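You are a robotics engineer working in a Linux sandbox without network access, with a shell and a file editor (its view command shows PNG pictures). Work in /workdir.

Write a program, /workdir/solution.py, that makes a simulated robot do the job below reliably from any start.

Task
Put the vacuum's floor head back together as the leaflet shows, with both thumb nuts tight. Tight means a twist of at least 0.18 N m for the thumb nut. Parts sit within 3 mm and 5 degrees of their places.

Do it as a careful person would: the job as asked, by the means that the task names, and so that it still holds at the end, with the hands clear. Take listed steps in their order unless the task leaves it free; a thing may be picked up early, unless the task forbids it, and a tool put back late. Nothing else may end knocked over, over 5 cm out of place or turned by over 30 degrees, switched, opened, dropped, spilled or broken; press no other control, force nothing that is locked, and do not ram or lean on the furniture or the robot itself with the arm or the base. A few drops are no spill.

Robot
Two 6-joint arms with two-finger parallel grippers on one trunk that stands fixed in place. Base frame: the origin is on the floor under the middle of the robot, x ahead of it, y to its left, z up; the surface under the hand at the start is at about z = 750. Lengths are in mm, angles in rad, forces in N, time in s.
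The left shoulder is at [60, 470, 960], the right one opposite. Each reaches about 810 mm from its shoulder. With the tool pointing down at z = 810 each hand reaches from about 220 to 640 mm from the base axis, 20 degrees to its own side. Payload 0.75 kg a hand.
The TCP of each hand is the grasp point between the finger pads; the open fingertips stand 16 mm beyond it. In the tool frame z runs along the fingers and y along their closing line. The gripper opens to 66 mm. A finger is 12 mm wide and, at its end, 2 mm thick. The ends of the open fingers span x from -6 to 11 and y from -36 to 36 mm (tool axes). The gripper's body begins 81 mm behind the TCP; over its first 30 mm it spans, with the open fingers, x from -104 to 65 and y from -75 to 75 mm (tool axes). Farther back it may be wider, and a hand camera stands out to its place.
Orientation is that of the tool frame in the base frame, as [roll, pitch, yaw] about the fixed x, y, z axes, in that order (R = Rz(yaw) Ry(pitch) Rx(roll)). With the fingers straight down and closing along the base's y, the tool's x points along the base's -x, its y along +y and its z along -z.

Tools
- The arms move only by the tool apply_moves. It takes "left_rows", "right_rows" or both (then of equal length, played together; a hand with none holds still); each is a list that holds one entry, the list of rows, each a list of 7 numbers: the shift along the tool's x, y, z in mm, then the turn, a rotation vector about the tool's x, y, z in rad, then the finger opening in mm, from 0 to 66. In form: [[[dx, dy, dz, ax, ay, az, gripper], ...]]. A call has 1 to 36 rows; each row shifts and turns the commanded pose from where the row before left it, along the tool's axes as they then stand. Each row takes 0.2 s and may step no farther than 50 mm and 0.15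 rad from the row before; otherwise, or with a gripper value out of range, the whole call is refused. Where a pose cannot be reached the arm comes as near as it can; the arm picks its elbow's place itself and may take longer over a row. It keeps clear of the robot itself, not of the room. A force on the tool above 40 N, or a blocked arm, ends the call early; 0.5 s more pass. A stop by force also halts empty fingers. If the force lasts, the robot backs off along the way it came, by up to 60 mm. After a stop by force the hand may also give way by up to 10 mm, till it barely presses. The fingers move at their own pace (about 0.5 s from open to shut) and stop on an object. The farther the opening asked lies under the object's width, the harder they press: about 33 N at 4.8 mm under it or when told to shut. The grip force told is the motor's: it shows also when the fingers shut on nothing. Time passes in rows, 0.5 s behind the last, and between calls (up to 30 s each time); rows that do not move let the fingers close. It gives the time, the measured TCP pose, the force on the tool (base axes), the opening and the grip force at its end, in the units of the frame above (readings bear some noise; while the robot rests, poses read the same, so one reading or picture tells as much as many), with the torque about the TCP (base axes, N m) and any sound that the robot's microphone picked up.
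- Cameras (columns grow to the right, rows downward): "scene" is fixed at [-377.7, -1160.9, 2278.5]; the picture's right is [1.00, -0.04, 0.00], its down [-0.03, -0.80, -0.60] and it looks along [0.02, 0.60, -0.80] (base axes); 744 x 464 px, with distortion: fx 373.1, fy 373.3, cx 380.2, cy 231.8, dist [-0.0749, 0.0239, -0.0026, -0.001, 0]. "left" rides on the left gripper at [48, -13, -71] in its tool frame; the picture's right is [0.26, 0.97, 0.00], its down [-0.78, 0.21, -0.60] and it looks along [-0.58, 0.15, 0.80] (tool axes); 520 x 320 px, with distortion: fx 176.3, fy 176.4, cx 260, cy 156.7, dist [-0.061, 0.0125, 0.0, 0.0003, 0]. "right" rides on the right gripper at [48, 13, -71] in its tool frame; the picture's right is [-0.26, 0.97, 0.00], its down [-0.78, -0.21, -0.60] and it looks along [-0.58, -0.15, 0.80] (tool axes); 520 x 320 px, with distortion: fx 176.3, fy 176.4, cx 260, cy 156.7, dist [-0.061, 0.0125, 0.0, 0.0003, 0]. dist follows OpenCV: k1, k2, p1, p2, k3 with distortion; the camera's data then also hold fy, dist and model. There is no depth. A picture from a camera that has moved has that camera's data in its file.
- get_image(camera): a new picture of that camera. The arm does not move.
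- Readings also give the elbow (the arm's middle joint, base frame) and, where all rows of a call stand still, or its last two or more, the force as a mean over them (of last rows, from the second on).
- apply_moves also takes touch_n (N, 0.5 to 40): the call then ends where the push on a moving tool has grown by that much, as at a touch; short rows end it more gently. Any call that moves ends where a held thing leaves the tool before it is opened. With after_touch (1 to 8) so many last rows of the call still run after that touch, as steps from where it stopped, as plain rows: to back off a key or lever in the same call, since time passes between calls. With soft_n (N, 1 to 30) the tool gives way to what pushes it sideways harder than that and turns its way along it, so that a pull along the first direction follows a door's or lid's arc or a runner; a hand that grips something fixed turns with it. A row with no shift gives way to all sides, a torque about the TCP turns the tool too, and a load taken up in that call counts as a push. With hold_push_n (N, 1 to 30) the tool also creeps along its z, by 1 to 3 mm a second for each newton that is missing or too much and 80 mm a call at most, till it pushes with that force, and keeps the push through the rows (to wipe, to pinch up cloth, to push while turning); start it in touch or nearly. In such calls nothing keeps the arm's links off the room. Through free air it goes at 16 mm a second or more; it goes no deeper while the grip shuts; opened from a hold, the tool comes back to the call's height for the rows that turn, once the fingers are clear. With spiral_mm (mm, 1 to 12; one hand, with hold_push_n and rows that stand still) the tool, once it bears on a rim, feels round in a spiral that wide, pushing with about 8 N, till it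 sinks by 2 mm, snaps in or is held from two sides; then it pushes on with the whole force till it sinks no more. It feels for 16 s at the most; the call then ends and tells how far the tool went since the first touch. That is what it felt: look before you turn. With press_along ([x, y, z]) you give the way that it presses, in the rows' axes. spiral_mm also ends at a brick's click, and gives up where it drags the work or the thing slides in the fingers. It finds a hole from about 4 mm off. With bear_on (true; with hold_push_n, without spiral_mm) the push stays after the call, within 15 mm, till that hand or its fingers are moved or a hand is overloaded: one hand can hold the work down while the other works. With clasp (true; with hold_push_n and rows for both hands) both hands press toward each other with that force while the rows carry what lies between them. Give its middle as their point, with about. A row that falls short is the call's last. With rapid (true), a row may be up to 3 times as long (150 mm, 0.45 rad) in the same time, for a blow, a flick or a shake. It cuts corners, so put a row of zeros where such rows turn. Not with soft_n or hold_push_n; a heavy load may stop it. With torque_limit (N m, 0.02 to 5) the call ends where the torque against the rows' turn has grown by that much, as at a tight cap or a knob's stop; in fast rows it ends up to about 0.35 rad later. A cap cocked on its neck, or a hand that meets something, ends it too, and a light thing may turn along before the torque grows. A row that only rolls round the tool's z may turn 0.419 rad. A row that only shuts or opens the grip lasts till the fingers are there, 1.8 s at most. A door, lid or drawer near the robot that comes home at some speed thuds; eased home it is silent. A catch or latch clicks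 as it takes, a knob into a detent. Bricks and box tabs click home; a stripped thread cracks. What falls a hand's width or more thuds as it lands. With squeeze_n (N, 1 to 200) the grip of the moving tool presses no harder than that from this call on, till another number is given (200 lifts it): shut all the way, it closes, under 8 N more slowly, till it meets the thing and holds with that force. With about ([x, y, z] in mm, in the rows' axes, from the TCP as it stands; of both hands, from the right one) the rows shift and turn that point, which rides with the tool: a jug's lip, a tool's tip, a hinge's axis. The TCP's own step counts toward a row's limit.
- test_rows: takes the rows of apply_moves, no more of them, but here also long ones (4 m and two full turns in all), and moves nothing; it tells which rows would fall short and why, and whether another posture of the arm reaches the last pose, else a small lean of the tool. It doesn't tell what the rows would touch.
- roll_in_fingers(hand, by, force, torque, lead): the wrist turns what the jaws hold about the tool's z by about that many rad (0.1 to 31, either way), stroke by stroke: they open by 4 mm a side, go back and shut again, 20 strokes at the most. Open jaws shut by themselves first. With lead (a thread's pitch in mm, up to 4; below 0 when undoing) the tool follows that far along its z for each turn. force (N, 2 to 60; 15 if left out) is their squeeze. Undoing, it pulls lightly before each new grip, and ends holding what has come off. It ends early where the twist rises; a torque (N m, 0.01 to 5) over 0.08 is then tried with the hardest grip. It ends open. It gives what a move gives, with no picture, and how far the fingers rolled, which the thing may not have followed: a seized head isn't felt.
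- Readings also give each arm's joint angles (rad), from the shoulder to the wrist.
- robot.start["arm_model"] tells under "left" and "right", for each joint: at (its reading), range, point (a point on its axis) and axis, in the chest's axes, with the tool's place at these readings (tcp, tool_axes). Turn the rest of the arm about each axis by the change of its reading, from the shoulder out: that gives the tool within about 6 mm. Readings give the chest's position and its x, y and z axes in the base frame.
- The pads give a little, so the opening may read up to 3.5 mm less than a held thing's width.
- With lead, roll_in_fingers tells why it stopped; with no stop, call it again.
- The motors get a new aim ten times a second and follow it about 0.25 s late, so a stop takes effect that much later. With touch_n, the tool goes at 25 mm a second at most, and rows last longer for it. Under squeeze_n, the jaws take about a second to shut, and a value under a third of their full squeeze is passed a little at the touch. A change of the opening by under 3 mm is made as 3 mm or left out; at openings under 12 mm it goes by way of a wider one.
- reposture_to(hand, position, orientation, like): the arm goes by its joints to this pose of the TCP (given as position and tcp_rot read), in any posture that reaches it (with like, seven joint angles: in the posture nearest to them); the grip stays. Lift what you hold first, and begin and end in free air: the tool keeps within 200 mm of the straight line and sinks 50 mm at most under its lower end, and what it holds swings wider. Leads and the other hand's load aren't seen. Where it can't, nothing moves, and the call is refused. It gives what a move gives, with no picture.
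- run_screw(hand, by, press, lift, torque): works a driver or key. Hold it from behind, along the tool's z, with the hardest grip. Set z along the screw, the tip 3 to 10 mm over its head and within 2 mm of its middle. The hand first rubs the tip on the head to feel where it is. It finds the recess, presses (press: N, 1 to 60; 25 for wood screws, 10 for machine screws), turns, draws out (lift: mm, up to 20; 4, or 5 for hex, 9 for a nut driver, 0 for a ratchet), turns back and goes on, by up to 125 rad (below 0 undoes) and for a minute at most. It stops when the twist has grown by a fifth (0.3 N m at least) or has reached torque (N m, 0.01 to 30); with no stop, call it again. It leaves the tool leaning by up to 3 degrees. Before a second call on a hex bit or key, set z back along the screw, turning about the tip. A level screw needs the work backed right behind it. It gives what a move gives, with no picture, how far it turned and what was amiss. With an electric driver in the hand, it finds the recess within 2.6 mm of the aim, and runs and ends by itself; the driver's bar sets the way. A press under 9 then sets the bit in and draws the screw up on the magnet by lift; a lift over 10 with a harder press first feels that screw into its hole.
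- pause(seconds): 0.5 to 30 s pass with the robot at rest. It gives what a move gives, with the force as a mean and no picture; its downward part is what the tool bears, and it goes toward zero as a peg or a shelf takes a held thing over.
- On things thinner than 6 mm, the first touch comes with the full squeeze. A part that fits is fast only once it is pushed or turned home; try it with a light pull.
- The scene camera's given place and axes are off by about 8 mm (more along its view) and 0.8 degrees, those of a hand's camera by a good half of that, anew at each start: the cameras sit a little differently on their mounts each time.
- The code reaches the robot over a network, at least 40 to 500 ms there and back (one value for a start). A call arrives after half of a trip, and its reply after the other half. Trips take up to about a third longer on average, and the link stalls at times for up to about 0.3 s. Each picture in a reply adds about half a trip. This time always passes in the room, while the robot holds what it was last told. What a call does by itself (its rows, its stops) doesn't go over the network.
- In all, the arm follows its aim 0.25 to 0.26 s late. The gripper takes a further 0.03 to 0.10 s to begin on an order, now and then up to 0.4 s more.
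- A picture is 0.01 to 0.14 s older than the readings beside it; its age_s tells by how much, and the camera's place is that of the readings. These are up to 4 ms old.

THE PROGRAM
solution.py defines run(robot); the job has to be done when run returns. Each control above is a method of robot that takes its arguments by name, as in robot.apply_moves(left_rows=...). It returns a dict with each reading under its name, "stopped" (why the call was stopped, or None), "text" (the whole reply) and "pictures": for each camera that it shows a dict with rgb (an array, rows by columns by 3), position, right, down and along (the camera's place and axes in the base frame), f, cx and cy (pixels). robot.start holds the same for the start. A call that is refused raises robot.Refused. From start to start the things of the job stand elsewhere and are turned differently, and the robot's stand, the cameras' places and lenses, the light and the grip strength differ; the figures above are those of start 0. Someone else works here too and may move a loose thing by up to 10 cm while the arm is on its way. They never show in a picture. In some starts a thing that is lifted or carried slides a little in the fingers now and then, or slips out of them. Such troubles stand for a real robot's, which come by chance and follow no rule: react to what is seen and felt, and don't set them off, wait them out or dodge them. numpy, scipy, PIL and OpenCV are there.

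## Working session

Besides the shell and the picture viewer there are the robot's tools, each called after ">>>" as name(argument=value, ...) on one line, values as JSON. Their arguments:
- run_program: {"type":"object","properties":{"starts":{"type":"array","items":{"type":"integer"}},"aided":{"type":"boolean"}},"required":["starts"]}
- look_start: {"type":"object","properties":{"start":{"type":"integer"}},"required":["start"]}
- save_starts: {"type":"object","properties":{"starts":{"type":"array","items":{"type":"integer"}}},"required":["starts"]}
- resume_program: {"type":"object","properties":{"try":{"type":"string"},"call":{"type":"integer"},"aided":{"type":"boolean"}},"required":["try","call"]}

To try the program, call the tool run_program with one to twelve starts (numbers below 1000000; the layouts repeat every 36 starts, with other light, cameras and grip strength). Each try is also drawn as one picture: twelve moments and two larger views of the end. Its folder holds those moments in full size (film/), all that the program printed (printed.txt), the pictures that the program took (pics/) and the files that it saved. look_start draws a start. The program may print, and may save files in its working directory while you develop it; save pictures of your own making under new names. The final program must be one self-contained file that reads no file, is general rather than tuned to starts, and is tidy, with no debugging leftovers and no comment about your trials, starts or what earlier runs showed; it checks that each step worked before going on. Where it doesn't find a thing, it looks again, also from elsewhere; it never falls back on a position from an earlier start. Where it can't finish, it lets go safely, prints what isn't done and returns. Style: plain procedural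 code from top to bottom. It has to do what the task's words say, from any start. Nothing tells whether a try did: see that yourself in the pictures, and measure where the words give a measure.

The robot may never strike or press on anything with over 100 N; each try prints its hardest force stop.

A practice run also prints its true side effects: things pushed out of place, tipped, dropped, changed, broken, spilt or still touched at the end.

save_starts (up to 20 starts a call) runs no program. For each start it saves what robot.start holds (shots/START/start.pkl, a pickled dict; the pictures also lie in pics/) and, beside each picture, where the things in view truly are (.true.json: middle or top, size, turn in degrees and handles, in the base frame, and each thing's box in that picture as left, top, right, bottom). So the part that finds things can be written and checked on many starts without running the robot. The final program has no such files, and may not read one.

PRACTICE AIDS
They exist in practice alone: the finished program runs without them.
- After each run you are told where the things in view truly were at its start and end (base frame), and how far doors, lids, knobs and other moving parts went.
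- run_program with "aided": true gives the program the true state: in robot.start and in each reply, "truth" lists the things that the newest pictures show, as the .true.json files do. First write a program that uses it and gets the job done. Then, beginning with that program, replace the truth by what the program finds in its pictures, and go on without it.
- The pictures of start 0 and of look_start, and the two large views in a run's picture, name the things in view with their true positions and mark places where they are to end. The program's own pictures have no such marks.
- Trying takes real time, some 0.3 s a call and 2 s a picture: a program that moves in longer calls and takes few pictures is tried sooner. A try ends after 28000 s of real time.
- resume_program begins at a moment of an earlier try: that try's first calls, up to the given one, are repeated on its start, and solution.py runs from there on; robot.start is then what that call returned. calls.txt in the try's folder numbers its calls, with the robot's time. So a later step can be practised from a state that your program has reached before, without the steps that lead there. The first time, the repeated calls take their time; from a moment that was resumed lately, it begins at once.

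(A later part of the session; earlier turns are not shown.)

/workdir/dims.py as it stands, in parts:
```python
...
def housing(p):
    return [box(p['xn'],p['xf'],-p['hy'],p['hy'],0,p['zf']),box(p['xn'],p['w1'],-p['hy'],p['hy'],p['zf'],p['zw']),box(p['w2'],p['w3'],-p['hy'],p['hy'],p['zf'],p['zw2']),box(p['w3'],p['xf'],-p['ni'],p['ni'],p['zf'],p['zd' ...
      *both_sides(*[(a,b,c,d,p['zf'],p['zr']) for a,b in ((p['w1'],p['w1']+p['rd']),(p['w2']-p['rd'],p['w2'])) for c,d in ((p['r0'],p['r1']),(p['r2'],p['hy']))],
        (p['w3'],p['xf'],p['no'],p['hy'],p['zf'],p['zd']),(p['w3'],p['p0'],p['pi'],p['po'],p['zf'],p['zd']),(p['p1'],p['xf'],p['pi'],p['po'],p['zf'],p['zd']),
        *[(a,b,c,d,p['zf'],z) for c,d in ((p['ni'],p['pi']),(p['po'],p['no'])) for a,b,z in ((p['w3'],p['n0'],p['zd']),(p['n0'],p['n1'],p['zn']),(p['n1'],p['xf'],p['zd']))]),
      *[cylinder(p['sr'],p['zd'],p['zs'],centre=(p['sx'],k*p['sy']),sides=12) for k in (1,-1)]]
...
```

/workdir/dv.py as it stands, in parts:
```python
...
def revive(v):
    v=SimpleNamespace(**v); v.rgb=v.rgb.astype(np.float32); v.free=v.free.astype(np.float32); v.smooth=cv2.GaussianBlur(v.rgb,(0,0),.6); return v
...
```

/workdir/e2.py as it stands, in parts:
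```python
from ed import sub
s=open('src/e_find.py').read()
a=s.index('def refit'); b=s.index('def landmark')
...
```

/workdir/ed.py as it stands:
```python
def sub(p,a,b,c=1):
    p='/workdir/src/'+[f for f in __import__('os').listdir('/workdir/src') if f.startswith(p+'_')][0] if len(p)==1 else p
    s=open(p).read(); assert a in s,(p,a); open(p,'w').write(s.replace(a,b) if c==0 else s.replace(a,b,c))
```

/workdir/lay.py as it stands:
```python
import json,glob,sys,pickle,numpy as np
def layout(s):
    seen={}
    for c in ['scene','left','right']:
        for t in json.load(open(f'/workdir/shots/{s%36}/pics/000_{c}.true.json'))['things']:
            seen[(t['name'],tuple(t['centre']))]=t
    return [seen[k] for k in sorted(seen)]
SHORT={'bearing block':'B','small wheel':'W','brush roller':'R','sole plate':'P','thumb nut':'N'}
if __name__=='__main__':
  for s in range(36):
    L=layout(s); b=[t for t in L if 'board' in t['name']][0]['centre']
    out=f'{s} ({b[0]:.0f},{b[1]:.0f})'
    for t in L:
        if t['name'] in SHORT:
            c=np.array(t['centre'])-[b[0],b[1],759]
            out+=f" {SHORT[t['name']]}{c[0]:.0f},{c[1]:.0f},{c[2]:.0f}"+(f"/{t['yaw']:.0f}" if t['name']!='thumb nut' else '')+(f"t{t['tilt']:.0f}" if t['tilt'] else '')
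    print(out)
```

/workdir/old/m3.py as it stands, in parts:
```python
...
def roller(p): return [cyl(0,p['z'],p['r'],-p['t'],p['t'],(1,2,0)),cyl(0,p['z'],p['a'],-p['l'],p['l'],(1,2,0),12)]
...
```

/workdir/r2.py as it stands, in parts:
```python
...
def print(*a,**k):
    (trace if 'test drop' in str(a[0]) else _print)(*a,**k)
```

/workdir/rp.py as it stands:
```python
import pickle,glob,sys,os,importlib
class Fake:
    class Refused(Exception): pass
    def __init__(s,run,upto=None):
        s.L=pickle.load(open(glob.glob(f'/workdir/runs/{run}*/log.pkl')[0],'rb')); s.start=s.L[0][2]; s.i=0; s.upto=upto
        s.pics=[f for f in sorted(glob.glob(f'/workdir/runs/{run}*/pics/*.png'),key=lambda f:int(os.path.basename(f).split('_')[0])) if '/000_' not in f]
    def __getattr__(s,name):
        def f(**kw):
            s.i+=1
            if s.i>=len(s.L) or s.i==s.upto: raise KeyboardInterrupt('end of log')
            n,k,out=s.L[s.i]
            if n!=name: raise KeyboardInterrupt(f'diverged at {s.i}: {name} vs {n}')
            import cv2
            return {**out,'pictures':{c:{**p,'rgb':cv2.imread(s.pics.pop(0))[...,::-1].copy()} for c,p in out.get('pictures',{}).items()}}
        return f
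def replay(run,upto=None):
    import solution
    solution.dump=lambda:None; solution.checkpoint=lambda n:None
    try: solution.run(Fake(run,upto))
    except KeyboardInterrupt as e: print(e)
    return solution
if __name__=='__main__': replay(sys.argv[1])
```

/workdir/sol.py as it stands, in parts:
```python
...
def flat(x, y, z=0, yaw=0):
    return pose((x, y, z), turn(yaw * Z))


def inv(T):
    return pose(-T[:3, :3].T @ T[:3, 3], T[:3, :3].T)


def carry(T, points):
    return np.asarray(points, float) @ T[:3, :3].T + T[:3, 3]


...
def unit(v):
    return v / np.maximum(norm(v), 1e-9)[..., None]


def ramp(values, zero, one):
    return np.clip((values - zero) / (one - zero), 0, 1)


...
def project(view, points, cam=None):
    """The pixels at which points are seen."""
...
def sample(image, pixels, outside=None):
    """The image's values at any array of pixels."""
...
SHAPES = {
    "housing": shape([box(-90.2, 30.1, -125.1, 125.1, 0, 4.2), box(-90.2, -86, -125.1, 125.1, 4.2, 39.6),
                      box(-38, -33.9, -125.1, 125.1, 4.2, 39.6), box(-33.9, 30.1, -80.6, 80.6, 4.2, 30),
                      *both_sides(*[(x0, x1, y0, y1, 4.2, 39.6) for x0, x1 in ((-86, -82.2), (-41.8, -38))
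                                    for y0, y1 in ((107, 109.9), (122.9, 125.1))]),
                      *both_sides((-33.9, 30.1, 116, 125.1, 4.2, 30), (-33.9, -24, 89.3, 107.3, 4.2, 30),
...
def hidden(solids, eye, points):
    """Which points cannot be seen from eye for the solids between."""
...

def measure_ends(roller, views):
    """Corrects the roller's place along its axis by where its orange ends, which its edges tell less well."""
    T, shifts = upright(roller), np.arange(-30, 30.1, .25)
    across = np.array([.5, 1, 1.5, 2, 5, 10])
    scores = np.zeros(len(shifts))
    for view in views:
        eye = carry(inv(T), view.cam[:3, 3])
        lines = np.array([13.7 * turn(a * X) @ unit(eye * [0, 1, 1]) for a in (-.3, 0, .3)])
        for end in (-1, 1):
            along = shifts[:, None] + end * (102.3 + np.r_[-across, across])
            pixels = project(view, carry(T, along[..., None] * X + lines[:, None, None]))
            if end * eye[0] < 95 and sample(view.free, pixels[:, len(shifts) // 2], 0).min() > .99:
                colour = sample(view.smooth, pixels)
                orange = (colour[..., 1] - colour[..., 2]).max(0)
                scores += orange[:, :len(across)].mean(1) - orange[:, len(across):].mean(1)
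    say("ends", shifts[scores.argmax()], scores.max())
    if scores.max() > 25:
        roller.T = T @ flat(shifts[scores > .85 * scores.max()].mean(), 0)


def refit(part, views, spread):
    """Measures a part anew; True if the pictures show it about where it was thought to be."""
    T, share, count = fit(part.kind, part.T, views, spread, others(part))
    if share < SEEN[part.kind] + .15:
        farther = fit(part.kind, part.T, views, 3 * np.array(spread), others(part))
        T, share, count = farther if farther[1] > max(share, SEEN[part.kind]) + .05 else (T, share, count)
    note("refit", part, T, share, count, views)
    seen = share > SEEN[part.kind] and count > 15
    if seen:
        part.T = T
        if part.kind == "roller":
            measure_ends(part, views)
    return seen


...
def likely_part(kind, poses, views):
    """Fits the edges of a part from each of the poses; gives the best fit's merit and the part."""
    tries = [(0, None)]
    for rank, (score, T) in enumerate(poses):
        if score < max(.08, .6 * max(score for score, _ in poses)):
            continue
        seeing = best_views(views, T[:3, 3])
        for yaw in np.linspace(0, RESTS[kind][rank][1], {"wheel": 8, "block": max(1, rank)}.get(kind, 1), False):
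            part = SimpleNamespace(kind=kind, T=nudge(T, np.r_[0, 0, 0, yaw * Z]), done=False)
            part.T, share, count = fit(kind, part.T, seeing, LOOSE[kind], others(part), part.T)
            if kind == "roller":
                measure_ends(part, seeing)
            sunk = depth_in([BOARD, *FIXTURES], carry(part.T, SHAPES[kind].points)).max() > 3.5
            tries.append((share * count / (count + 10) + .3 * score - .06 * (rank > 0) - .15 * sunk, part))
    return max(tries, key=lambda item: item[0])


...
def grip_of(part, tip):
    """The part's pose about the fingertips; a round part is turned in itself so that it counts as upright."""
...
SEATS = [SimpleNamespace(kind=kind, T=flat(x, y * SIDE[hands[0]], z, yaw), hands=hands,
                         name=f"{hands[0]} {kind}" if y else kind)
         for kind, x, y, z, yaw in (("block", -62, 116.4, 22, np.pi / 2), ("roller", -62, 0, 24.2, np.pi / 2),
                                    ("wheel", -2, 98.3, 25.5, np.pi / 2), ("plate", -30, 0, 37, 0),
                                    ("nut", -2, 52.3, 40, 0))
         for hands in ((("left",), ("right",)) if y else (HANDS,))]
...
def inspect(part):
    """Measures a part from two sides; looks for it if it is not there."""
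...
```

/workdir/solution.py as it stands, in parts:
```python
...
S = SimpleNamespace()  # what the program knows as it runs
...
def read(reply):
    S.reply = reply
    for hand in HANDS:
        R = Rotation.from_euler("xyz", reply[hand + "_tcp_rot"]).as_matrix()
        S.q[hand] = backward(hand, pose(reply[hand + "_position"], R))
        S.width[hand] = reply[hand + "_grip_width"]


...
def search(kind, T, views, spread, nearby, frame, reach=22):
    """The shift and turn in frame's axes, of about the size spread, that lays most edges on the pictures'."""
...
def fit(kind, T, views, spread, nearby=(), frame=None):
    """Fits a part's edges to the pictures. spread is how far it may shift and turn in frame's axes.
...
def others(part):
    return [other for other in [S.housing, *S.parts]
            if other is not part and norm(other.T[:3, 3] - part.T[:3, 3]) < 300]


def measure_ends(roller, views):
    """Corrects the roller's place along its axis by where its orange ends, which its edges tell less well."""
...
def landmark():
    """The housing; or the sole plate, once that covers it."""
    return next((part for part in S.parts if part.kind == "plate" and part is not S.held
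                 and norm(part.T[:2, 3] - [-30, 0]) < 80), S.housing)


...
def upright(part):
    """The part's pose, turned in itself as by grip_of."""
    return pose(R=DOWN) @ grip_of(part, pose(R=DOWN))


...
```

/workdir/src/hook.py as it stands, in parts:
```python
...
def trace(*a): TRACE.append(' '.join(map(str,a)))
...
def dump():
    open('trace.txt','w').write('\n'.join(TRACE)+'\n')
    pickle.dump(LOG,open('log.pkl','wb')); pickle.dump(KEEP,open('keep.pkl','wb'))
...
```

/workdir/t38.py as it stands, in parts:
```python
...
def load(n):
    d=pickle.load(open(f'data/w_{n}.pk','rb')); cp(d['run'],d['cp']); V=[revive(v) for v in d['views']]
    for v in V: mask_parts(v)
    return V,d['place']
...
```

View /workdir/pics/m.png

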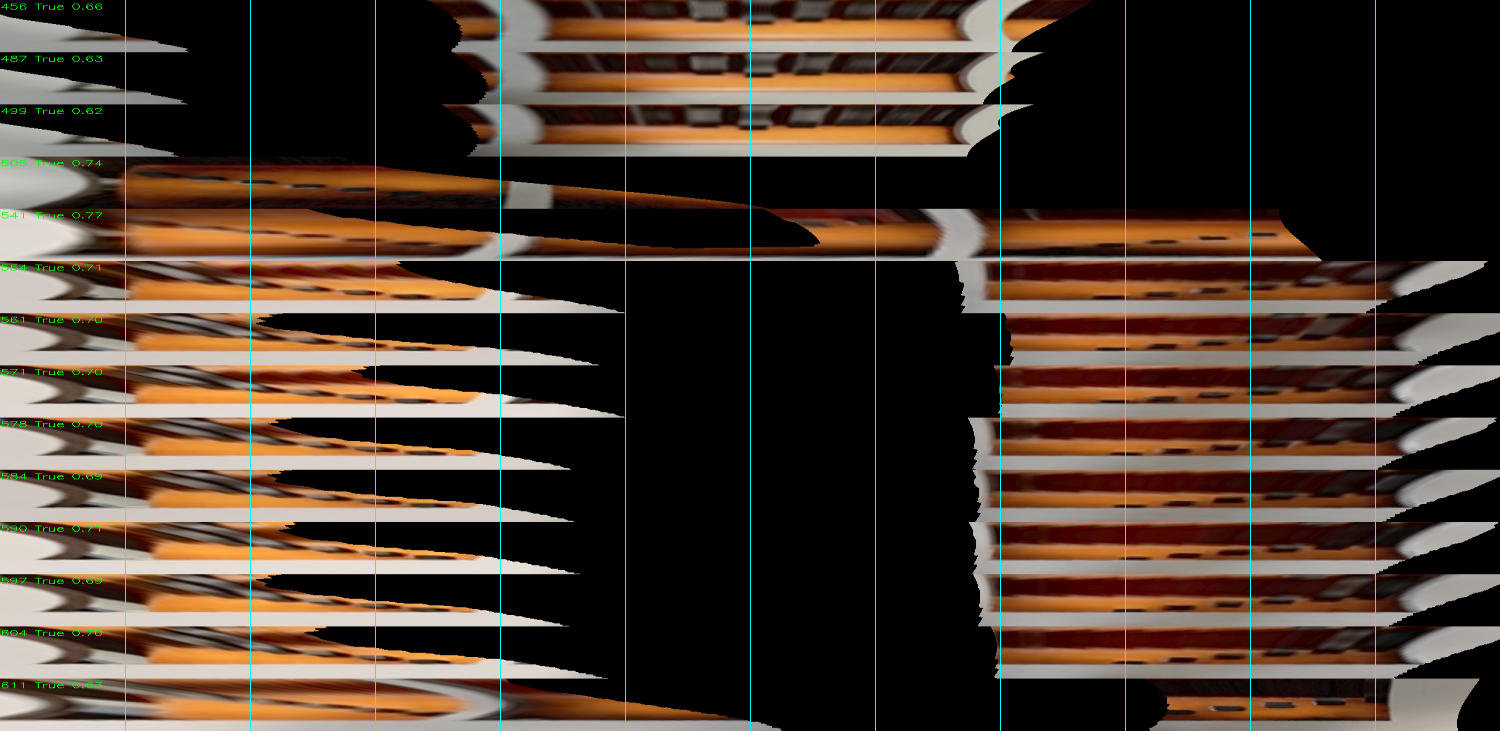

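```bash
cd /workdir; cat > t49.py <<'E'
# replay a dev run, keep the views after the roller is in, with the landmark fitted
import sys,glob,pickle,importlib.util,numpy as np,io,contextlib
from rp import Fake
for run in sys.argv[1:]:
    sp=importlib.util.spec_from_file_location('m',glob.glob(f'/workdir/runs/{run}*/solution.py')[0]); m=importlib.util.module_from_spec(sp); sp.loader.exec_module(m)
    m.dump=lambda:None; m.checkpoint=lambda *n:None; old=m.locate; V=[]
    def locate(v):
        old(v); S=m.S
        if any(p.kind=='roller' and p.done for p in S.parts) and v.located:
            k=m.landmark(); T,sh,c=m.fit(k.kind,k.T,[v],[2.5,1.5,.5,.002,.002,.01],m.others(k))
            fr=sys._getframe(2); who=[]
            while fr and len(who)<3: who.append(fr.f_code.co_name); fr=fr.f_back
            V.append(dict(n=S.robot.n,who=who,kind=k.kind,T=T,share=sh,parts=[(p.kind,p.T.copy()) for p in S.parts],**{a:getattr(v,a) for a in('hand','K','dist','cam','rgb','free','width','tip')}))
        return v
    m.locate=locate
    with contextlib.redirect_stdout(io.StringIO()):
        try: m.run(Fake(run))
        except KeyboardInterrupt as e: print(e,file=sys.stderr)
    pickle.dump(V,open(f'data/r_{run}.pk','wb')); print(run,len(V),flush=True)
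E
ls -d runs/056_* runs/058_* | sed 's/runs.//' | grep -v 149 > /tmp/l; (head -9 /tmp/l | OMP_NUM_THREADS=1 xargs python t49.py) & (tail -n +10 /tmp/l | OMP_NUM_THREADS=1 xargs python t49.py); wait
```

```text
056_start158 60
056_start148 59
056_start159 55
056_start150 62
058_start151 62
056_start151 58
058_start157 57
056_start152 56
058_start164 62
056_start153 55
056_start154 59
058_start170 67
056_start155 61
058_start172 63
056_start156 54
058_start174 63
056_start157 57
```

```bash
cd /workdir; cat > t50.py <<'E'
from dv import *
def tufts(views,H,near,R=14.8,d=.182,full=False):
    shifts,turns=np.arange(-9,9.01,.2),np.arange(0,2.09,.06)
    k=np.arange(-12,13)
    angles=turns[:,None,None,None]+np.array([-d,d])[:,None,None]*np.abs(k)+2*np.pi/3*np.arange(3)[:,None]
    normals=np.stack(np.broadcast_arrays(np.sin(angles),0,np.cos(angles)),-1).reshape(len(turns)*2,-1,3)
    points=carry(H,[-62,0,24.2]+R*normals+8*np.tile(k,3)[:,None]*Y)
    scores=0
    for view in views:
        eye=view.cam[:3,3]; way=unit(eye-points)
        w=ramp((way*normals).sum(-1),.3,.9)*(sample(view.free,project(view,points),0)>.99)*(-way@view.cam[:3,2]>.4)
        for o in near:
            back=inv(o.T); w=w*~hidden(SHAPES[o.kind].solids,carry(back,eye),carry(back,points.reshape(-1,3))).reshape(w.shape)
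        red=np.log(view.smooth[...,0]+30)
        at=lambda s: sample(red,project(view,points+(shifts+s)[:,None,None,None]*Y))
        scores=scores+(np.clip(np.minimum(at(4),at(-4))-(at(1)+at(-1))/2,0,.6)*w).sum(-1)
    s=scores.max(1); i=s.argmax(); ok=(np.abs(shifts-shifts[i])<3)
    return np.average(shifts[ok],weights=np.maximum(s[ok]-.5*s[i],0)+1e-9),s[i],s[~ok].max()
if __name__=='__main__':
  for f in sorted(glob.glob('data/r_*.pk')):
    out=f[7:-3]+'\n  '; last=None
    for v in pickle.load(open(f,'rb')):
        v=revive(v); H=v.T@(flat(30,0,-37) if v.kind=='plate' else np.eye(4))
        if v.share<.5 or 'measure_held' in v.who: continue
        y,s,o=tufts([v],H,[SimpleNamespace(kind='housing',T=H),SimpleNamespace(kind=v.kind,T=v.T)])
        tag='P' if v.kind=='housing' else 'N'+v.hand[0] if 'grip_nut' in v.who else 'B' if 'find_board' in v.who or 'push_board' in v.who else 'i'
        if s>1 and o<.85*s:
            out+=(f' |{tag}' if tag!=last else '')+f' {y:.1f}'; last=tag
    print(out,flush=True)
E
time python t50.py
```

```text
056_start148
   |P -0.3 0.1 -0.1 -0.1 |i -1.3 -1.5 -1.2 -1.9 -1.7 -1.2 6.6 |Nl -1.3 -1.5 -1.2 -1.0 -1.1 -1.0 -1.1 -1.2 7.4 |B -1.3 -1.7
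056_start150
   |P -0.2 -0.6 -0.5 -0.5 |i -2.2 -1.9 -2.2 0.2 |Nl -0.6 -0.5 -0.6 -0.5 -0.5 -0.5 |i -1.2 -0.8 |Nr -1.2 -1.2 -1.4 -1.4 -1.5 -1.7 -1.7 -1.8 |B -1.8 -1.6
056_start151
   |P 1.7 1.4 1.4 1.4 |i -0.5 -0.0 -0.3 -0.4 0.1 |Nl 0.1 0.2 0.4 0.3 0.2 0.3 0.3 0.4 |i 0.4
056_start152
   |P 0.8 1.0 0.7 0.8 |i -0.5 -0.5 -0.3 -0.7 -0.9 -0.3 7.4 |Nl -0.4 -0.7 -0.6 -0.4 0.5 -0.3 0.2 0.1 7.9 |B -0.2 -0.1
056_start153
   |P 0.8 0.6 0.8 0.7 |i 1.6 1.8 -6.5 1.7 1.2 |Nl 1.5 1.5 1.4 1.9 1.8 1.9 1.8 2.0 |i 8.7 |Nr 1.7 1.6 1.6 1.2 1.4 1.3 1.2 |B 1.3 0.8
056_start154
   |P -0.0 0.3 0.1 0.2 0.3 |i -1.0 -0.9 -0.8 -1.0 -0.9 |Nl -0.4 -0.5 -0.1 0.4 0.5 0.5 0.6 0.5 |Nr -0.2 -0.1 -0.1 -0.5 -0.4 -0.2 -0.4 0.5 -0.6 |B 0.6 -0.1
056_start155
   |P 0.2 0.4 0.2 0.3 |i -0.8 -0.7 -0.7 -0.9 |Nl -0.1 -0.3 -0.5 -0.6 -0.4 -0.7 -0.3 |Nr -0.3 -0.4 -0.3 -0.9 -1.0 -0.8 -0.7 -0.7 |B -0.9
056_start156
   |P -0.8 -1.2 -1.1 -1.1 |i -1.0 -0.9 -0.8 -0.8 -0.9 |Nl -0.5 -0.3 -0.2 -0.5 -0.1 -0.1 -0.2 -0.2 |i -1.7 6.7
056_start157
   |P 1.4 1.5 1.2 1.3 1.1 |i -0.2 0.2 -8.1 |Nl 0.3 0.3 0.3 0.3 0.3 0.2 0.2 -0.0 0.4 1.1 |Nr 0.5 |B 0.8
056_start158
   |P -0.7 -0.5 -0.7 -0.7 |i -1.4 -1.6 -1.3 -1.5 -1.0 -1.3 |Nl -1.5 -0.8 -0.7 -0.7 -0.6 -0.7 -0.5 -0.7 5.9 |i 7.1 |B -2.4 -2.1 -2.2 -2.2
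056_start159
   |P -0.3 -0.0 -0.3 0.3 0.3 0.3 |i -1.3 -1.1 -1.1 |Nl -1.7 -2.0 -0.8 -0.5 -0.4 -0.2 |i 8.2 |Nr -0.2 -0.1 0.2 0.2 -0.2 -0.6 -0.7 -1.0 |B -0.9 -0.9
058_start151
   |P 1.6 1.4 1.7 1.7 |i 1.2 1.5 1.3 1.0 1.5 |Nl 1.4 2.2 2.1 2.1 2.1 2.3 2.3 2.4 -6.6 |i 1.7 1.2
058_start157
   |P -0.5 0.0 0.1 0.1 -0.1 |i -1.5 -1.3 -8.7 |Nl -0.8 -0.8 -0.8 -0.8 -0.6 -0.6 -0.7 |i -1.2 |Nr -1.2 |B -1.2
058_start164
   |P -0.8 -0.9 -0.7 -0.7 |i -2.0 -2.1 -2.3 -2.3 -2.4 -1.8 |Nl -1.8 -1.5 -1.0 -1.8 -0.7 -0.7 -0.7 -0.6 |Nr -1.8 -1.7 -2.0 -1.9 -2.2 |B -2.2 -2.3
058_start170
   |P 1.3 1.7 1.9 1.8 1.4 1.4 1.6 1.6 |i 2.7 2.8 2.6 -5.2 2.6 2.6 |Nl 3.0 3.2 3.2 3.1 3.1 2.3 2.3 2.2 |i 1.2
058_start172
   |P -0.6 -0.3 -0.5 -0.4 -0.3 |i -0.8 -0.7 -0.7 -0.6 -0.6 |Nl -0.6 -0.6 -1.1 -0.1 |i -0.6 7.7 |Nr -0.5 -0.3 0.4 0.3 0.1 -0.0 0.9 0.7 0.6 |B 0.2 0.2
058_start174
   |P 0.9 1.3 1.3 0.9 1.2 1.2 |i 0.1 0.3 0.4 0.1 0.5 |Nl 0.6 0.6 0.6 0.7 0.6 0.6 -0.2 -0.3 |i -0.2 |B -0.1 -0.2
real	1m27.248s
user	1m7.357s
sys	0m22.956s
```

```bash
cd /workdir; python - <<'E'
from ed import sub
sub('e','''def refit(part, views, spread):''','''def measure_tufts(roller, views):
    """Refines the roller's place along its axis by its three V-shaped rows of dark tufts; True if they are seen."""
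    T, shifts, tufts = upright(roller), np.arange(-5, 5.1, .2), np.tile(np.arange(-12, 13), 3)
    angles = np.array([start + slant * np.abs(tufts) + np.repeat([0, 2.094, 4.189], 25)
                       for start in np.arange(0, 2.094, .06) for slant in (-.182, .182)])
    normals = np.sin(angles)[..., None] * T[:3, 1] + np.cos(angles)[..., None] * T[:3, 2]
    points, scores = carry(T, 8 * tufts[:, None] * X) + 14.8 * normals, np.zeros((len(shifts), len(angles)))
    for view in views:
        way, shade = unit(points - view.cam[:3, 3]), np.log(view.smooth[..., 0] + 30)
        seen = (sample(view.free, project(view, points), 0) > .99) & (way @ view.cam[:3, 2] > .4)
        seen[seen] = ~behind(others(roller), view, points[seen])
        profiles = [sample(shade, project(view, points + (shifts + by)[:, None, None, None] * T[:3, 0]))
                    for by in (-4, -1, 1, 4)]
        darker = np.minimum(profiles[0], profiles[3]) - (profiles[1] + profiles[2]) / 2
        scores += (np.clip(darker, 0, .6) * seen * ramp((way * normals).sum(-1), -.3, -.9)).sum(-1)
    scores = scores.max(1)
    say("tufts", shifts[scores.argmax()], scores.max(), np.median(scores))
    if scores.max() > 1:
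        peak = (scores > .6 * scores.max()) & (np.abs(shifts - shifts[scores.argmax()]) < 3)
        roller.T = T @ flat(shifts[peak].mean(), 0)
    return scores.max() > 1


def refit(part, views, spread):''')
sub('e','''            measure_ends(part, views)
    return seen''','''            measure_ends(part, views)
            measure_tufts(part, views)
    return seen''')
sub('d','''def edges_seen(view''','''def behind(parts, view, points):
    """Which points the parts hide from a camera."""
    result = np.zeros(len(points), bool)
    for part in parts:
        result |= hidden(SHAPES[part.kind].solids, carry(inv(part.T), view.cam[:3, 3]), carry(inv(part.T), points))
    return result


def edges_seen(view''')
sub('d','''    for other in nearby:
        back = inv(other.T)
        ok[ok] = ~hidden(SHAPES[other.kind].solids, carry(back, view.cam[:3, 3]), carry(back, points[ok]))
''','''    ok[ok] = ~behind(nearby, view, points[ok])
''')
E
cat > t51.py <<'E'
# replay dev runs up to the roller's seating; try the new tuft measure beside each roller refit
import sys,glob,pickle,importlib.util,numpy as np,io,contextlib,re,copy,time
from rp import Fake
import dv,sol
for run in sys.argv[1:]:
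    sp=importlib.util.spec_from_file_location('m',glob.glob(f'/workdir/runs/{run}*/solution.py')[0]); m=importlib.util.module_from_spec(sp); sp.loader.exec_module(m)
    m.dump=lambda:None; m.checkpoint=lambda *n:None; old=m.refit; oh=m.measure_held; out=[run]; sol.S=m.S; info=[]; sol.say=lambda *a:info.append(a)
    def test(part,views,tag):
        T=part.T; ok=sol.measure_tufts(part,views); d=(m.inv(T)@part.T)[0,3]; part.T=T
        s=np.sign(T[1,0]) if len(views)==2 or tag=='H' else np.sign(T[:3,0]@views[0].cam[:3,2])
        out.append(f'{tag}{len(views)}:{d*s:.1f}({info[-1][2]:.1f}/{info[-1][3]:.1f})'+(f'[y {(m.inv(m.S.housing.T)@T)[1,3]+d*s:.1f}]' if len(views)==2 else ''))
    def refit(part,views,spread):
        r=old(part,views,spread)
        if part.kind=='roller' and r: test(part,views,'v')
        return r
    def held(hand,part):
        v=oh(hand,part)
        if part.kind=='roller': test(part,[v],'H')
        return v
    m.refit,m.measure_held=refit,held
    end=int(re.search(r'== s2 \w+ (\d+)',open(glob.glob(f'/workdir/runs/{run}*/trace.txt')[0]).read())[1])
    with contextlib.redirect_stdout(io.StringIO()):
        try: m.run(Fake(run,end+1))
        except KeyboardInterrupt as e: pass
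    print(' '.join(out),flush=True)
E
python -c "import dv"; (head -9 /tmp/l | OMP_NUM_THREADS=1 xargs python t51.py) & (sleep 3; tail -n +10 /tmp/l | OMP_NUM_THREADS=1 xargs python t51.py); wait
```

```text
056_start148 v4:0.5(26.4/0.3) v1:-4.0(4.1/2.5) v1:1.6(3.6/0.3) H1:4.7(3.5/0.6) H1:4.7(3.4/0.5) v2:-0.1(17.0/0.6)[y 12.8] v1:-0.4(6.1/0.2) H1:-0.3(5.2/0.4) H1:-0.2(5.3/0.3) v2:0.5(18.1/0.3)[y -0.2]
056_start158 v1:1.2(7.8/0.3) H1:-1.4(6.2/0.4) H1:-1.2(5.8/0.5) v2:0.3(18.2/0.3)[y -2.1] v2:0.5(18.4/0.5)[y -0.9]
056_start150 v4:0.2(16.2/0.2) v1:-0.1(6.2/0.2) H1:-1.6(3.3/0.8) H1:-1.0(3.3/0.5) v2:0.5(15.9/0.5)[y -0.3]
056_start159 v4:0.9(7.9/0.1) v1:1.0(7.2/0.4) H1:-1.6(5.8/0.5) H1:-1.2(4.8/0.5) v2:0.5(14.4/0.4)[y -2.0] v2:1.2(14.6/0.7)[y -0.8] v2:1.1(14.7/0.6)[y 0.0]
056_start151 v4:0.1(6.6/0.2) v1:2.1(6.1/1.0) H1:3.1(4.4/1.6) H1:-3.1(5.1/2.0) v2:-2.4(13.0/2.3)[y -6.3] v2:0.6(12.6/0.3)[y -3.2] v2:1.4(12.9/0.6)[y -0.1] v2:1.8(12.4/1.3)[y 1.8]
058_start151 v4:0.3(6.1/0.2) v1:2.4(6.0/1.6) H1:3.0(3.9/1.7) H1:-3.0(4.9/2.0) v2:-0.2(13.5/0.2)[y -4.1] v2:1.3(12.6/0.9)[y -0.2] v2:1.6(12.7/1.2)[y 2.1]
058_start157 v4:-1.3(4.6/0.3) v1:0.6(7.5/0.2) H1:0.2(5.0/0.4) H1:-0.4(4.9/0.3) v2:0.8(14.2/0.4)[y 0.1]
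056_start152 v1:0.0(7.9/0.2) H1:0.7(6.3/0.2) H1:-0.7(6.3/0.3) v2:0.9(17.7/0.6)[y 0.9]
056_start153 v4:-1.4(13.1/0.5) v1:-0.6(7.5/0.1) H1:0.1(5.9/0.6) H1:0.5(5.8/0.6) v2:0.8(16.8/0.5)[y 0.7]
058_start164 v4:-0.9(15.4/0.2) v1:-0.3(7.4/0.2) H1:0.4(4.8/0.2) H1:0.7(4.7/0.2) v2:0.3(17.4/0.3)[y -0.6]
056_start154 v4:-0.1(13.9/0.3) v1:-0.3(5.9/0.1) H1:0.0(3.7/0.1) H1:0.2(3.8/0.2) v2:0.8(15.4/0.3)[y 0.3]
058_start170 v4:-0.0(6.4/0.1) v1:1.9(6.6/0.8) H1:3.2(5.8/2.8) H1:-3.0(5.7/2.8) v2:-0.6(13.0/0.3)[y -2.9] v2:0.9(12.5/0.4)[y 2.1]
056_start155 v4:-1.1(9.6/0.3) v1:1.2(7.7/0.3) H1:1.7(6.1/0.7) H1:-1.6(5.1/0.7) v2:0.8(14.8/0.6)[y -1.4] v2:0.8(14.6/0.4)[y -1.0] v2:0.9(14.7/0.5)[y 2.3] v2:0.4(14.7/0.4)[y 0.3]
058_start172 v1:0.1(6.2/0.2) H1:-0.3(3.8/0.2) H1:0.0(3.9/0.2) v2:0.2(16.1/0.3)[y -0.4]
056_start156 v4:0.7(8.3/0.1) v1:0.9(7.1/0.2) H1:1.1(6.5/0.4) H1:-1.2(5.4/0.5) v2:-0.0(13.3/0.4)[y -0.8]
058_start174 v4:-0.4(14.1/0.2) v1:-0.4(8.3/0.2) H1:-0.4(6.4/0.3) H1:0.4(6.5/0.3) v2:0.4(16.3/0.5)[y 1.3]
056_start157 v4:-1.2(4.7/0.3) v1:0.9(7.5/0.1) H1:0.8(5.2/0.3) H1:-0.8(5.3/0.4) v2:0.8(14.4/0.4)[y -1.2] v2:0.9(14.3/0.5)[y 1.2]
```

```bash
cd /workdir; python - <<'E'
s=open('t51.py').read()
s=s.replace("import dv,sol\n","import sol,inspect\nexec(inspect.getsource(sol.measure_tufts).replace('-5, 5.1','-20, 20.1').replace('scores.max(), np.median(scores))','[scores[np.abs(shifts-c)<4].max().round(1) for c in (-16,-8,0,8,16)])'),sol.__dict__)\n")
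s=s.replace("({info[-1][2]:.1f}/{info[-1][3]:.1f})","({\" \".join(map(str,info[-1][2]))})").replace("' '.join(out)","'  '.join(out)")
open('t52.py','w').write(s)
E
(head -9 /tmp/l | OMP_NUM_THREADS=1 xargs python t52.py) & (tail -n +10 /tmp/l | OMP_NUM_THREADS=1 xargs python t52.py); wait
```

```text
056_start158  v1:1.2(3.7 4.1 7.8 4.1 3.7)  H1:-1.4(2.9 3.4 6.2 3.5 2.9)  H1:-1.2(2.6 3.1 5.8 3.4 2.8)  v2:0.3(8.1 9.1 18.2 9.1 8.3)[y -2.1]  v2:0.5(8.3 9.3 18.4 9.5 8.5)[y -0.9]
056_start148  v4:0.5(10.7 12.8 26.4 13.5 11.9)  v1:-12.5(3.5 3.9 4.1 7.0 7.2)  v1:-14.4(3.2 3.1 3.6 4.0 7.4)  H1:13.7(3.0 2.5 3.0 3.5 5.8)  H1:13.8(2.8 2.4 3.0 3.4 5.6)  v2:-0.1(7.7 8.6 17.0 8.6 7.6)[y 12.8]  v1:-0.4(3.5 3.8 6.1 3.3 2.7)  H1:-0.3(2.8 3.3 5.2 3.1 2.5)  H1:-0.2(2.8 3.3 5.3 3.0 2.4)  v2:0.5(8.3 9.3 18.1 9.3 8.5)[y -0.2]
056_start159  v4:0.9(4.5 5.1 7.9 5.4 5.2)  v1:1.0(3.6 4.0 7.2 3.9 3.6)  H1:-1.6(2.6 2.8 5.8 3.4 2.9)  H1:-1.2(2.4 2.3 4.8 3.4 3.4)  v2:0.5(7.5 8.1 14.4 7.5 7.4)[y -2.0]  v2:1.2(7.4 7.8 14.6 7.7 7.4)[y -0.8]  v2:1.1(7.4 7.9 14.7 7.9 7.6)[y 0.0]
056_start150  v4:0.2(6.9 8.2 16.2 8.1 7.3)  v1:-0.1(3.3 3.3 6.2 3.2 2.8)  H1:-1.6(1.9 1.8 3.3 2.2 2.2)  H1:-1.0(2.0 1.8 3.3 2.3 2.6)  v2:0.5(8.7 8.9 15.9 9.0 8.5)[y -0.3]
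058_start151  v4:0.3(3.4 3.7 6.1 3.6 3.6)  v1:2.4(3.5 3.7 6.0 3.3 2.8)  H1:3.0(3.3 3.2 3.9 2.9 1.8)  H1:-3.0(3.4 3.5 4.9 3.4 2.4)  v2:-0.2(6.5 7.0 13.5 7.1 6.5)[y -4.1]  v2:1.3(6.9 6.8 12.6 6.9 6.3)[y -0.2]  v2:1.6(6.8 6.8 12.7 6.8 6.3)[y 2.1]
056_start151  v4:0.1(3.8 4.1 6.6 4.0 3.7)  v1:2.1(3.5 3.8 6.1 3.4 2.8)  H1:3.1(3.5 3.2 4.4 2.7 1.9)  H1:-3.1(3.7 3.5 5.1 3.8 2.4)  v2:-2.4(6.4 6.7 13.0 6.5 5.8)[y -6.3]  v2:0.6(6.3 6.5 12.6 7.1 6.6)[y -3.2]  v2:1.4(7.1 7.0 12.9 7.1 6.6)[y -0.1]  v2:1.8(6.7 6.8 12.4 6.9 6.4)[y 1.8]
058_start157  v4:-1.3(2.7 2.8 4.6 2.8 2.7)  v1:0.6(3.5 4.0 7.5 3.9 3.3)  H1:0.2(3.3 3.5 5.0 2.6 2.1)  H1:-0.4(3.7 3.6 4.9 2.7 2.1)  v2:0.8(7.4 7.7 14.2 7.7 7.0)[y 0.1]
056_start152  v1:-0.0(3.4 3.7 7.9 4.0 3.5)  H1:0.7(3.0 3.6 6.3 3.4 2.9)  H1:-0.7(3.1 3.7 6.3 3.4 2.9)  v2:0.9(8.5 9.3 17.7 9.2 8.1)[y 0.9]
058_start164  v4:-0.9(8.2 8.5 15.4 8.4 8.1)  v1:-0.3(3.7 3.8 7.4 3.8 3.5)  H1:0.4(2.5 2.3 4.8 3.0 2.9)  H1:0.7(2.3 2.3 4.7 3.0 3.3)  v2:0.3(8.4 9.1 17.4 8.6 8.4)[y -0.6]
056_start153  v4:-1.4(5.7 6.5 13.1 6.9 6.1)  v1:-0.6(3.7 4.0 7.5 4.0 3.7)  H1:0.1(2.9 3.0 5.9 3.4 3.0)  H1:0.5(2.8 2.8 5.8 3.3 2.9)  v2:0.8(8.6 9.3 16.8 9.2 8.8)[y 0.7]
058_start170  v4:0.0(3.2 3.4 6.4 3.4 3.3)  v1:1.9(4.0 4.2 6.6 3.3 2.9)  H1:3.2(3.2 3.5 5.8 4.6 2.9)  H1:-3.0(3.7 3.9 5.7 3.7 3.2)  v2:-0.6(6.1 6.7 13.0 6.9 6.4)[y -2.9]  v2:0.9(6.8 6.7 12.5 6.9 6.3)[y 2.1]
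056_start154  v4:-0.1(8.5 9.6 13.9 9.7 8.7)  v1:-0.3(3.2 3.5 5.9 3.6 3.1)  H1:-0.0(2.2 2.2 3.7 2.1 1.7)  H1:0.2(2.1 2.3 3.8 2.2 1.8)  v2:0.8(7.6 8.4 15.4 8.5 7.5)[y 0.3]
058_start172  v1:0.1(3.6 3.8 6.2 3.8 3.3)  H1:-0.3(2.5 2.3 3.8 2.2 1.8)  H1:-0.0(2.4 2.4 3.9 2.3 1.9)  v2:0.2(8.3 9.1 16.1 9.2 8.1)[y -0.4]
056_start155  v4:-1.1(5.1 5.7 9.6 5.7 5.4)  v1:1.2(3.5 4.0 7.7 3.9 3.2)  H1:1.7(3.4 3.8 6.1 3.3 2.8)  H1:-1.6(3.4 3.6 5.1 2.6 2.4)  v2:0.8(7.1 7.8 14.8 7.7 7.2)[y -1.4]  v2:0.8(7.3 7.6 14.6 7.9 7.4)[y -1.0]  v2:0.9(7.5 7.9 14.7 7.9 7.4)[y 2.3]  v2:0.4(7.1 7.7 14.7 7.5 7.1)[y 0.3]
058_start174  v4:-0.4(6.8 7.5 14.1 7.5 6.9)  v1:-0.4(3.9 4.4 8.3 4.4 3.9)  H1:-0.4(3.7 3.9 6.4 4.1 3.6)  H1:0.4(3.6 4.0 6.5 4.1 3.6)  v2:0.4(7.5 8.2 16.3 7.9 6.9)[y 1.3]
056_start156  v4:0.7(4.8 5.0 8.3 4.8 4.5)  v1:0.9(4.3 4.6 7.1 4.2 3.7)  H1:1.1(3.8 4.2 6.5 3.9 3.4)  H1:-1.2(3.6 3.7 5.4 3.3 2.8)  v2:0.0(6.5 6.8 13.3 7.1 6.6)[y -0.8]
056_start157  v4:-1.2(2.6 2.8 4.7 2.8 2.7)  v1:0.9(3.9 4.4 7.5 3.9 3.3)  H1:0.8(3.4 3.5 5.2 2.6 2.2)  H1:-0.8(3.7 3.6 5.3 2.6 2.5)  v2:0.8(6.9 7.2 14.4 7.4 6.9)[y -1.2]  v2:0.9(7.1 7.5 14.3 7.4 6.9)[y 1.2]
```

```bash
cd /workdir; python - <<'E'
from ed import sub
import re
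f='src/e_find.py'; s=open(f).read()
a,b=s.index('def measure_ends'),s.index('def refit')
s=s[:a]+'''def measure_tufts(roller, views):
    """Corrects the roller's place along its axis by its three V-shaped rows of dark tufts; True if they are seen."""
    T, steps, tufts = upright(roller), np.arange(-34, 34.1, .5), np.tile(np.arange(-12, 13), 3)
    angles = np.array([start + slant * np.abs(tufts) + np.repeat([0, 2.094, 4.189], 25)
                       for start in np.arange(0, 2.094, .06) for slant in (-.182, .182)])
    normals = np.sin(angles)[..., None] * T[:3, 1] + np.cos(angles)[..., None] * T[:3, 2]
    points, shifts = carry(T, 8 * tufts[:, None] * X) + 14.8 * normals, steps[8:-8]
    scores = np.zeros((len(shifts), len(angles)))
    for view in views:
        way = unit(points - view.cam[:3, 3])
        seen = (sample(view.free, project(view, points), 0) > .99) & (way @ view.cam[:3, 2] > .4)
        seen[seen] = ~behind(others(roller), view, points[seen])
        shade = sample(np.log(view.smooth[..., 0] + 30), project(view, points + steps[:, None, None, None] * T[:3, 0]))
        darker = np.minimum(shade[:-16], shade[16:]) - (shade[6:-10] + shade[10:-6]) / 2
        scores += (np.clip(darker, 0, .6) * seen * ramp((way * normals).sum(-1), -.3, -.9)).sum(-1)
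    scores = scores.max(1) * (1 - np.abs(shifts) / 150)
    say("tufts", shifts[scores.argmax()], scores.max(), scores[np.abs(shifts - shifts[scores.argmax()]) > 4].max())
    if scores.max() > 2.5:
        weights = np.maximum(scores - scores.max() / 2, 0) * (np.abs(shifts - shifts[scores.argmax()]) < 3)
        roller.T = T @ flat(np.average(shifts, weights=weights), 0)
    return scores.max() > 2.5


'''+s[b:]
s=s.replace("            measure_ends(part, views)\n","")
open(f,'w').write(s)
sub('f','measure_ends(part, seeing)','measure_tufts(part, seeing)')
sub('h','''        part.T = T
        part.grip = grip_of(part, view.tip)''','''        part.T = T
        if part.kind == "roller":
            measure_tufts(part, [view])
        part.grip = grip_of(part, view.tip)''')
E
cat > t53.py <<'E'
from dv import *
import sol
info=[]; sol.say=lambda *a:info.append(a)
for f in sorted(glob.glob('data/r_*.pk')):
    V=[revive(v) for v in pickle.load(open(f,'rb')) if 'view_of' in v['who'] and v['kind']=='plate' and 'find_board' not in v['who']]
    out=f[7:-3]
    for a,b in zip(V,V[1:]):
        if b.n-a.n>4: continue
        H=b.T@flat(30,0,-37); S.housing=SimpleNamespace(kind='housing',T=H); r=SimpleNamespace(kind='roller',T=H@SEATS[2].T); S.parts=[r,SimpleNamespace(kind='plate',T=b.T)]
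        t=time.time(); measure_tufts(r,[a,b]); out+=f'  {b.n}{b.hand[0]}: {(inv(H)@r.T)[1,3]:.1f} ({info[-1][2]:.1f}/{info[-1][3]:.1f})'
    print(out,round(time.time()-t,2))
E
python t53.py; grep -n "measure_ends" src/*
```

```text
056_start148  385r: -1.4 (8.4/5.1)  415r: -1.4 (4.1/2.7)  446l: -1.2 (4.0/3.6)  555r: -0.0 (1.6/1.4) 0.1
056_start150  373r: -2.0 (8.3/4.2)  399r: -2.2 (6.5/5.2)  426l: -2.0 (3.1/3.1)  498l: -1.4 (4.3/2.6)  556r: -1.0 (3.7/2.9) 0.09
056_start151  367r: -0.2 (9.9/4.9)  393r: -0.5 (4.3/3.5)  420l: -0.0 (2.0/1.4)  547r: 0.0 (2.3/1.5) 0.1
056_start152  382r: -0.6 (10.5/6.2)  408r: -0.5 (5.1/3.2)  435l: -0.6 (4.4/3.4)  540r: 0.0 (2.1/1.8) 0.1
056_start153  285r: 1.8 (11.0/6.9)  310r: -6.4 (6.4/5.7)  339l: 1.0 (4.9/3.7)  453r: 9.7 (4.4/4.0) 0.09
056_start154  337r: -0.9 (9.9/6.3)  365r: -1.1 (7.7/5.9)  396l: -1.0 (4.7/3.0)  495r: 0.0 (4.3/3.3) 0.1
056_start155  399r: -0.8 (11.0/6.5)  423r: -0.8 (5.4/4.0)  450l: -0.6 (3.2/2.6)  552r: -0.4 (3.5/3.1) 0.1
056_start156  289r: -1.0 (12.2/7.5)  312r: -0.8 (5.8/4.3)  339l: -0.8 (2.8/2.6)  454r: -1.6 (3.9/3.7) 0.09
056_start157  359r: 0.0 (12.3/7.1)  385l: -8.0 (4.0/3.6)  452l: 0.0 (4.2/4.0)  519r: 0.8 (3.7/3.5) 0.08
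056_start158  407r: -1.5 (11.6/6.2)  436r: -1.7 (6.6/4.6)  463l: -1.8 (2.8/2.2)  573r: 6.6 (2.6/2.5) 0.09
056_start159  378r: -1.2 (12.5/6.7)  408l: -1.2 (2.6/2.3)  512r: 8.0 (4.2/4.2) 0.1
058_start151  348r: 1.3 (8.0/5.0)  379r: 0.9 (4.2/3.8)  406l: 0.0 (1.9/1.2)  516r: -0.0 (1.9/1.5)  588r: 0.0 (2.1/1.6) 0.09
058_start157  373r: -1.4 (11.5/6.8)  400l: -9.3 (3.1/2.9)  505r: -1.2 (3.9/3.1) 0.09
058_start164  348r: -2.2 (8.6/5.1)  376r: -2.4 (4.0/3.2)  402l: -2.0 (4.4/3.6)  512r: -1.9 (2.5/2.4) 0.09
058_start170  392r: 2.8 (9.1/5.8)  411r: -0.0 (0.1/0.1)  413r: -0.0 (0.0/0.0)  436r: 2.5 (6.1/5.2)  462l: -0.0 (2.0/1.8)  581r: 1.4 (2.8/2.4) 0.09
058_start172  399r: -0.8 (9.5/6.5)  440l: -0.8 (7.4/5.9)  466l: -0.7 (4.0/2.9)  588r: -0.7 (4.3/3.9) 0.09
058_start174  406r: 0.3 (11.2/5.7)  435r: 0.1 (5.5/3.8)  462l: 0.3 (5.3/3.4)  558r: -0.3 (3.8/2.7) 0.08
```

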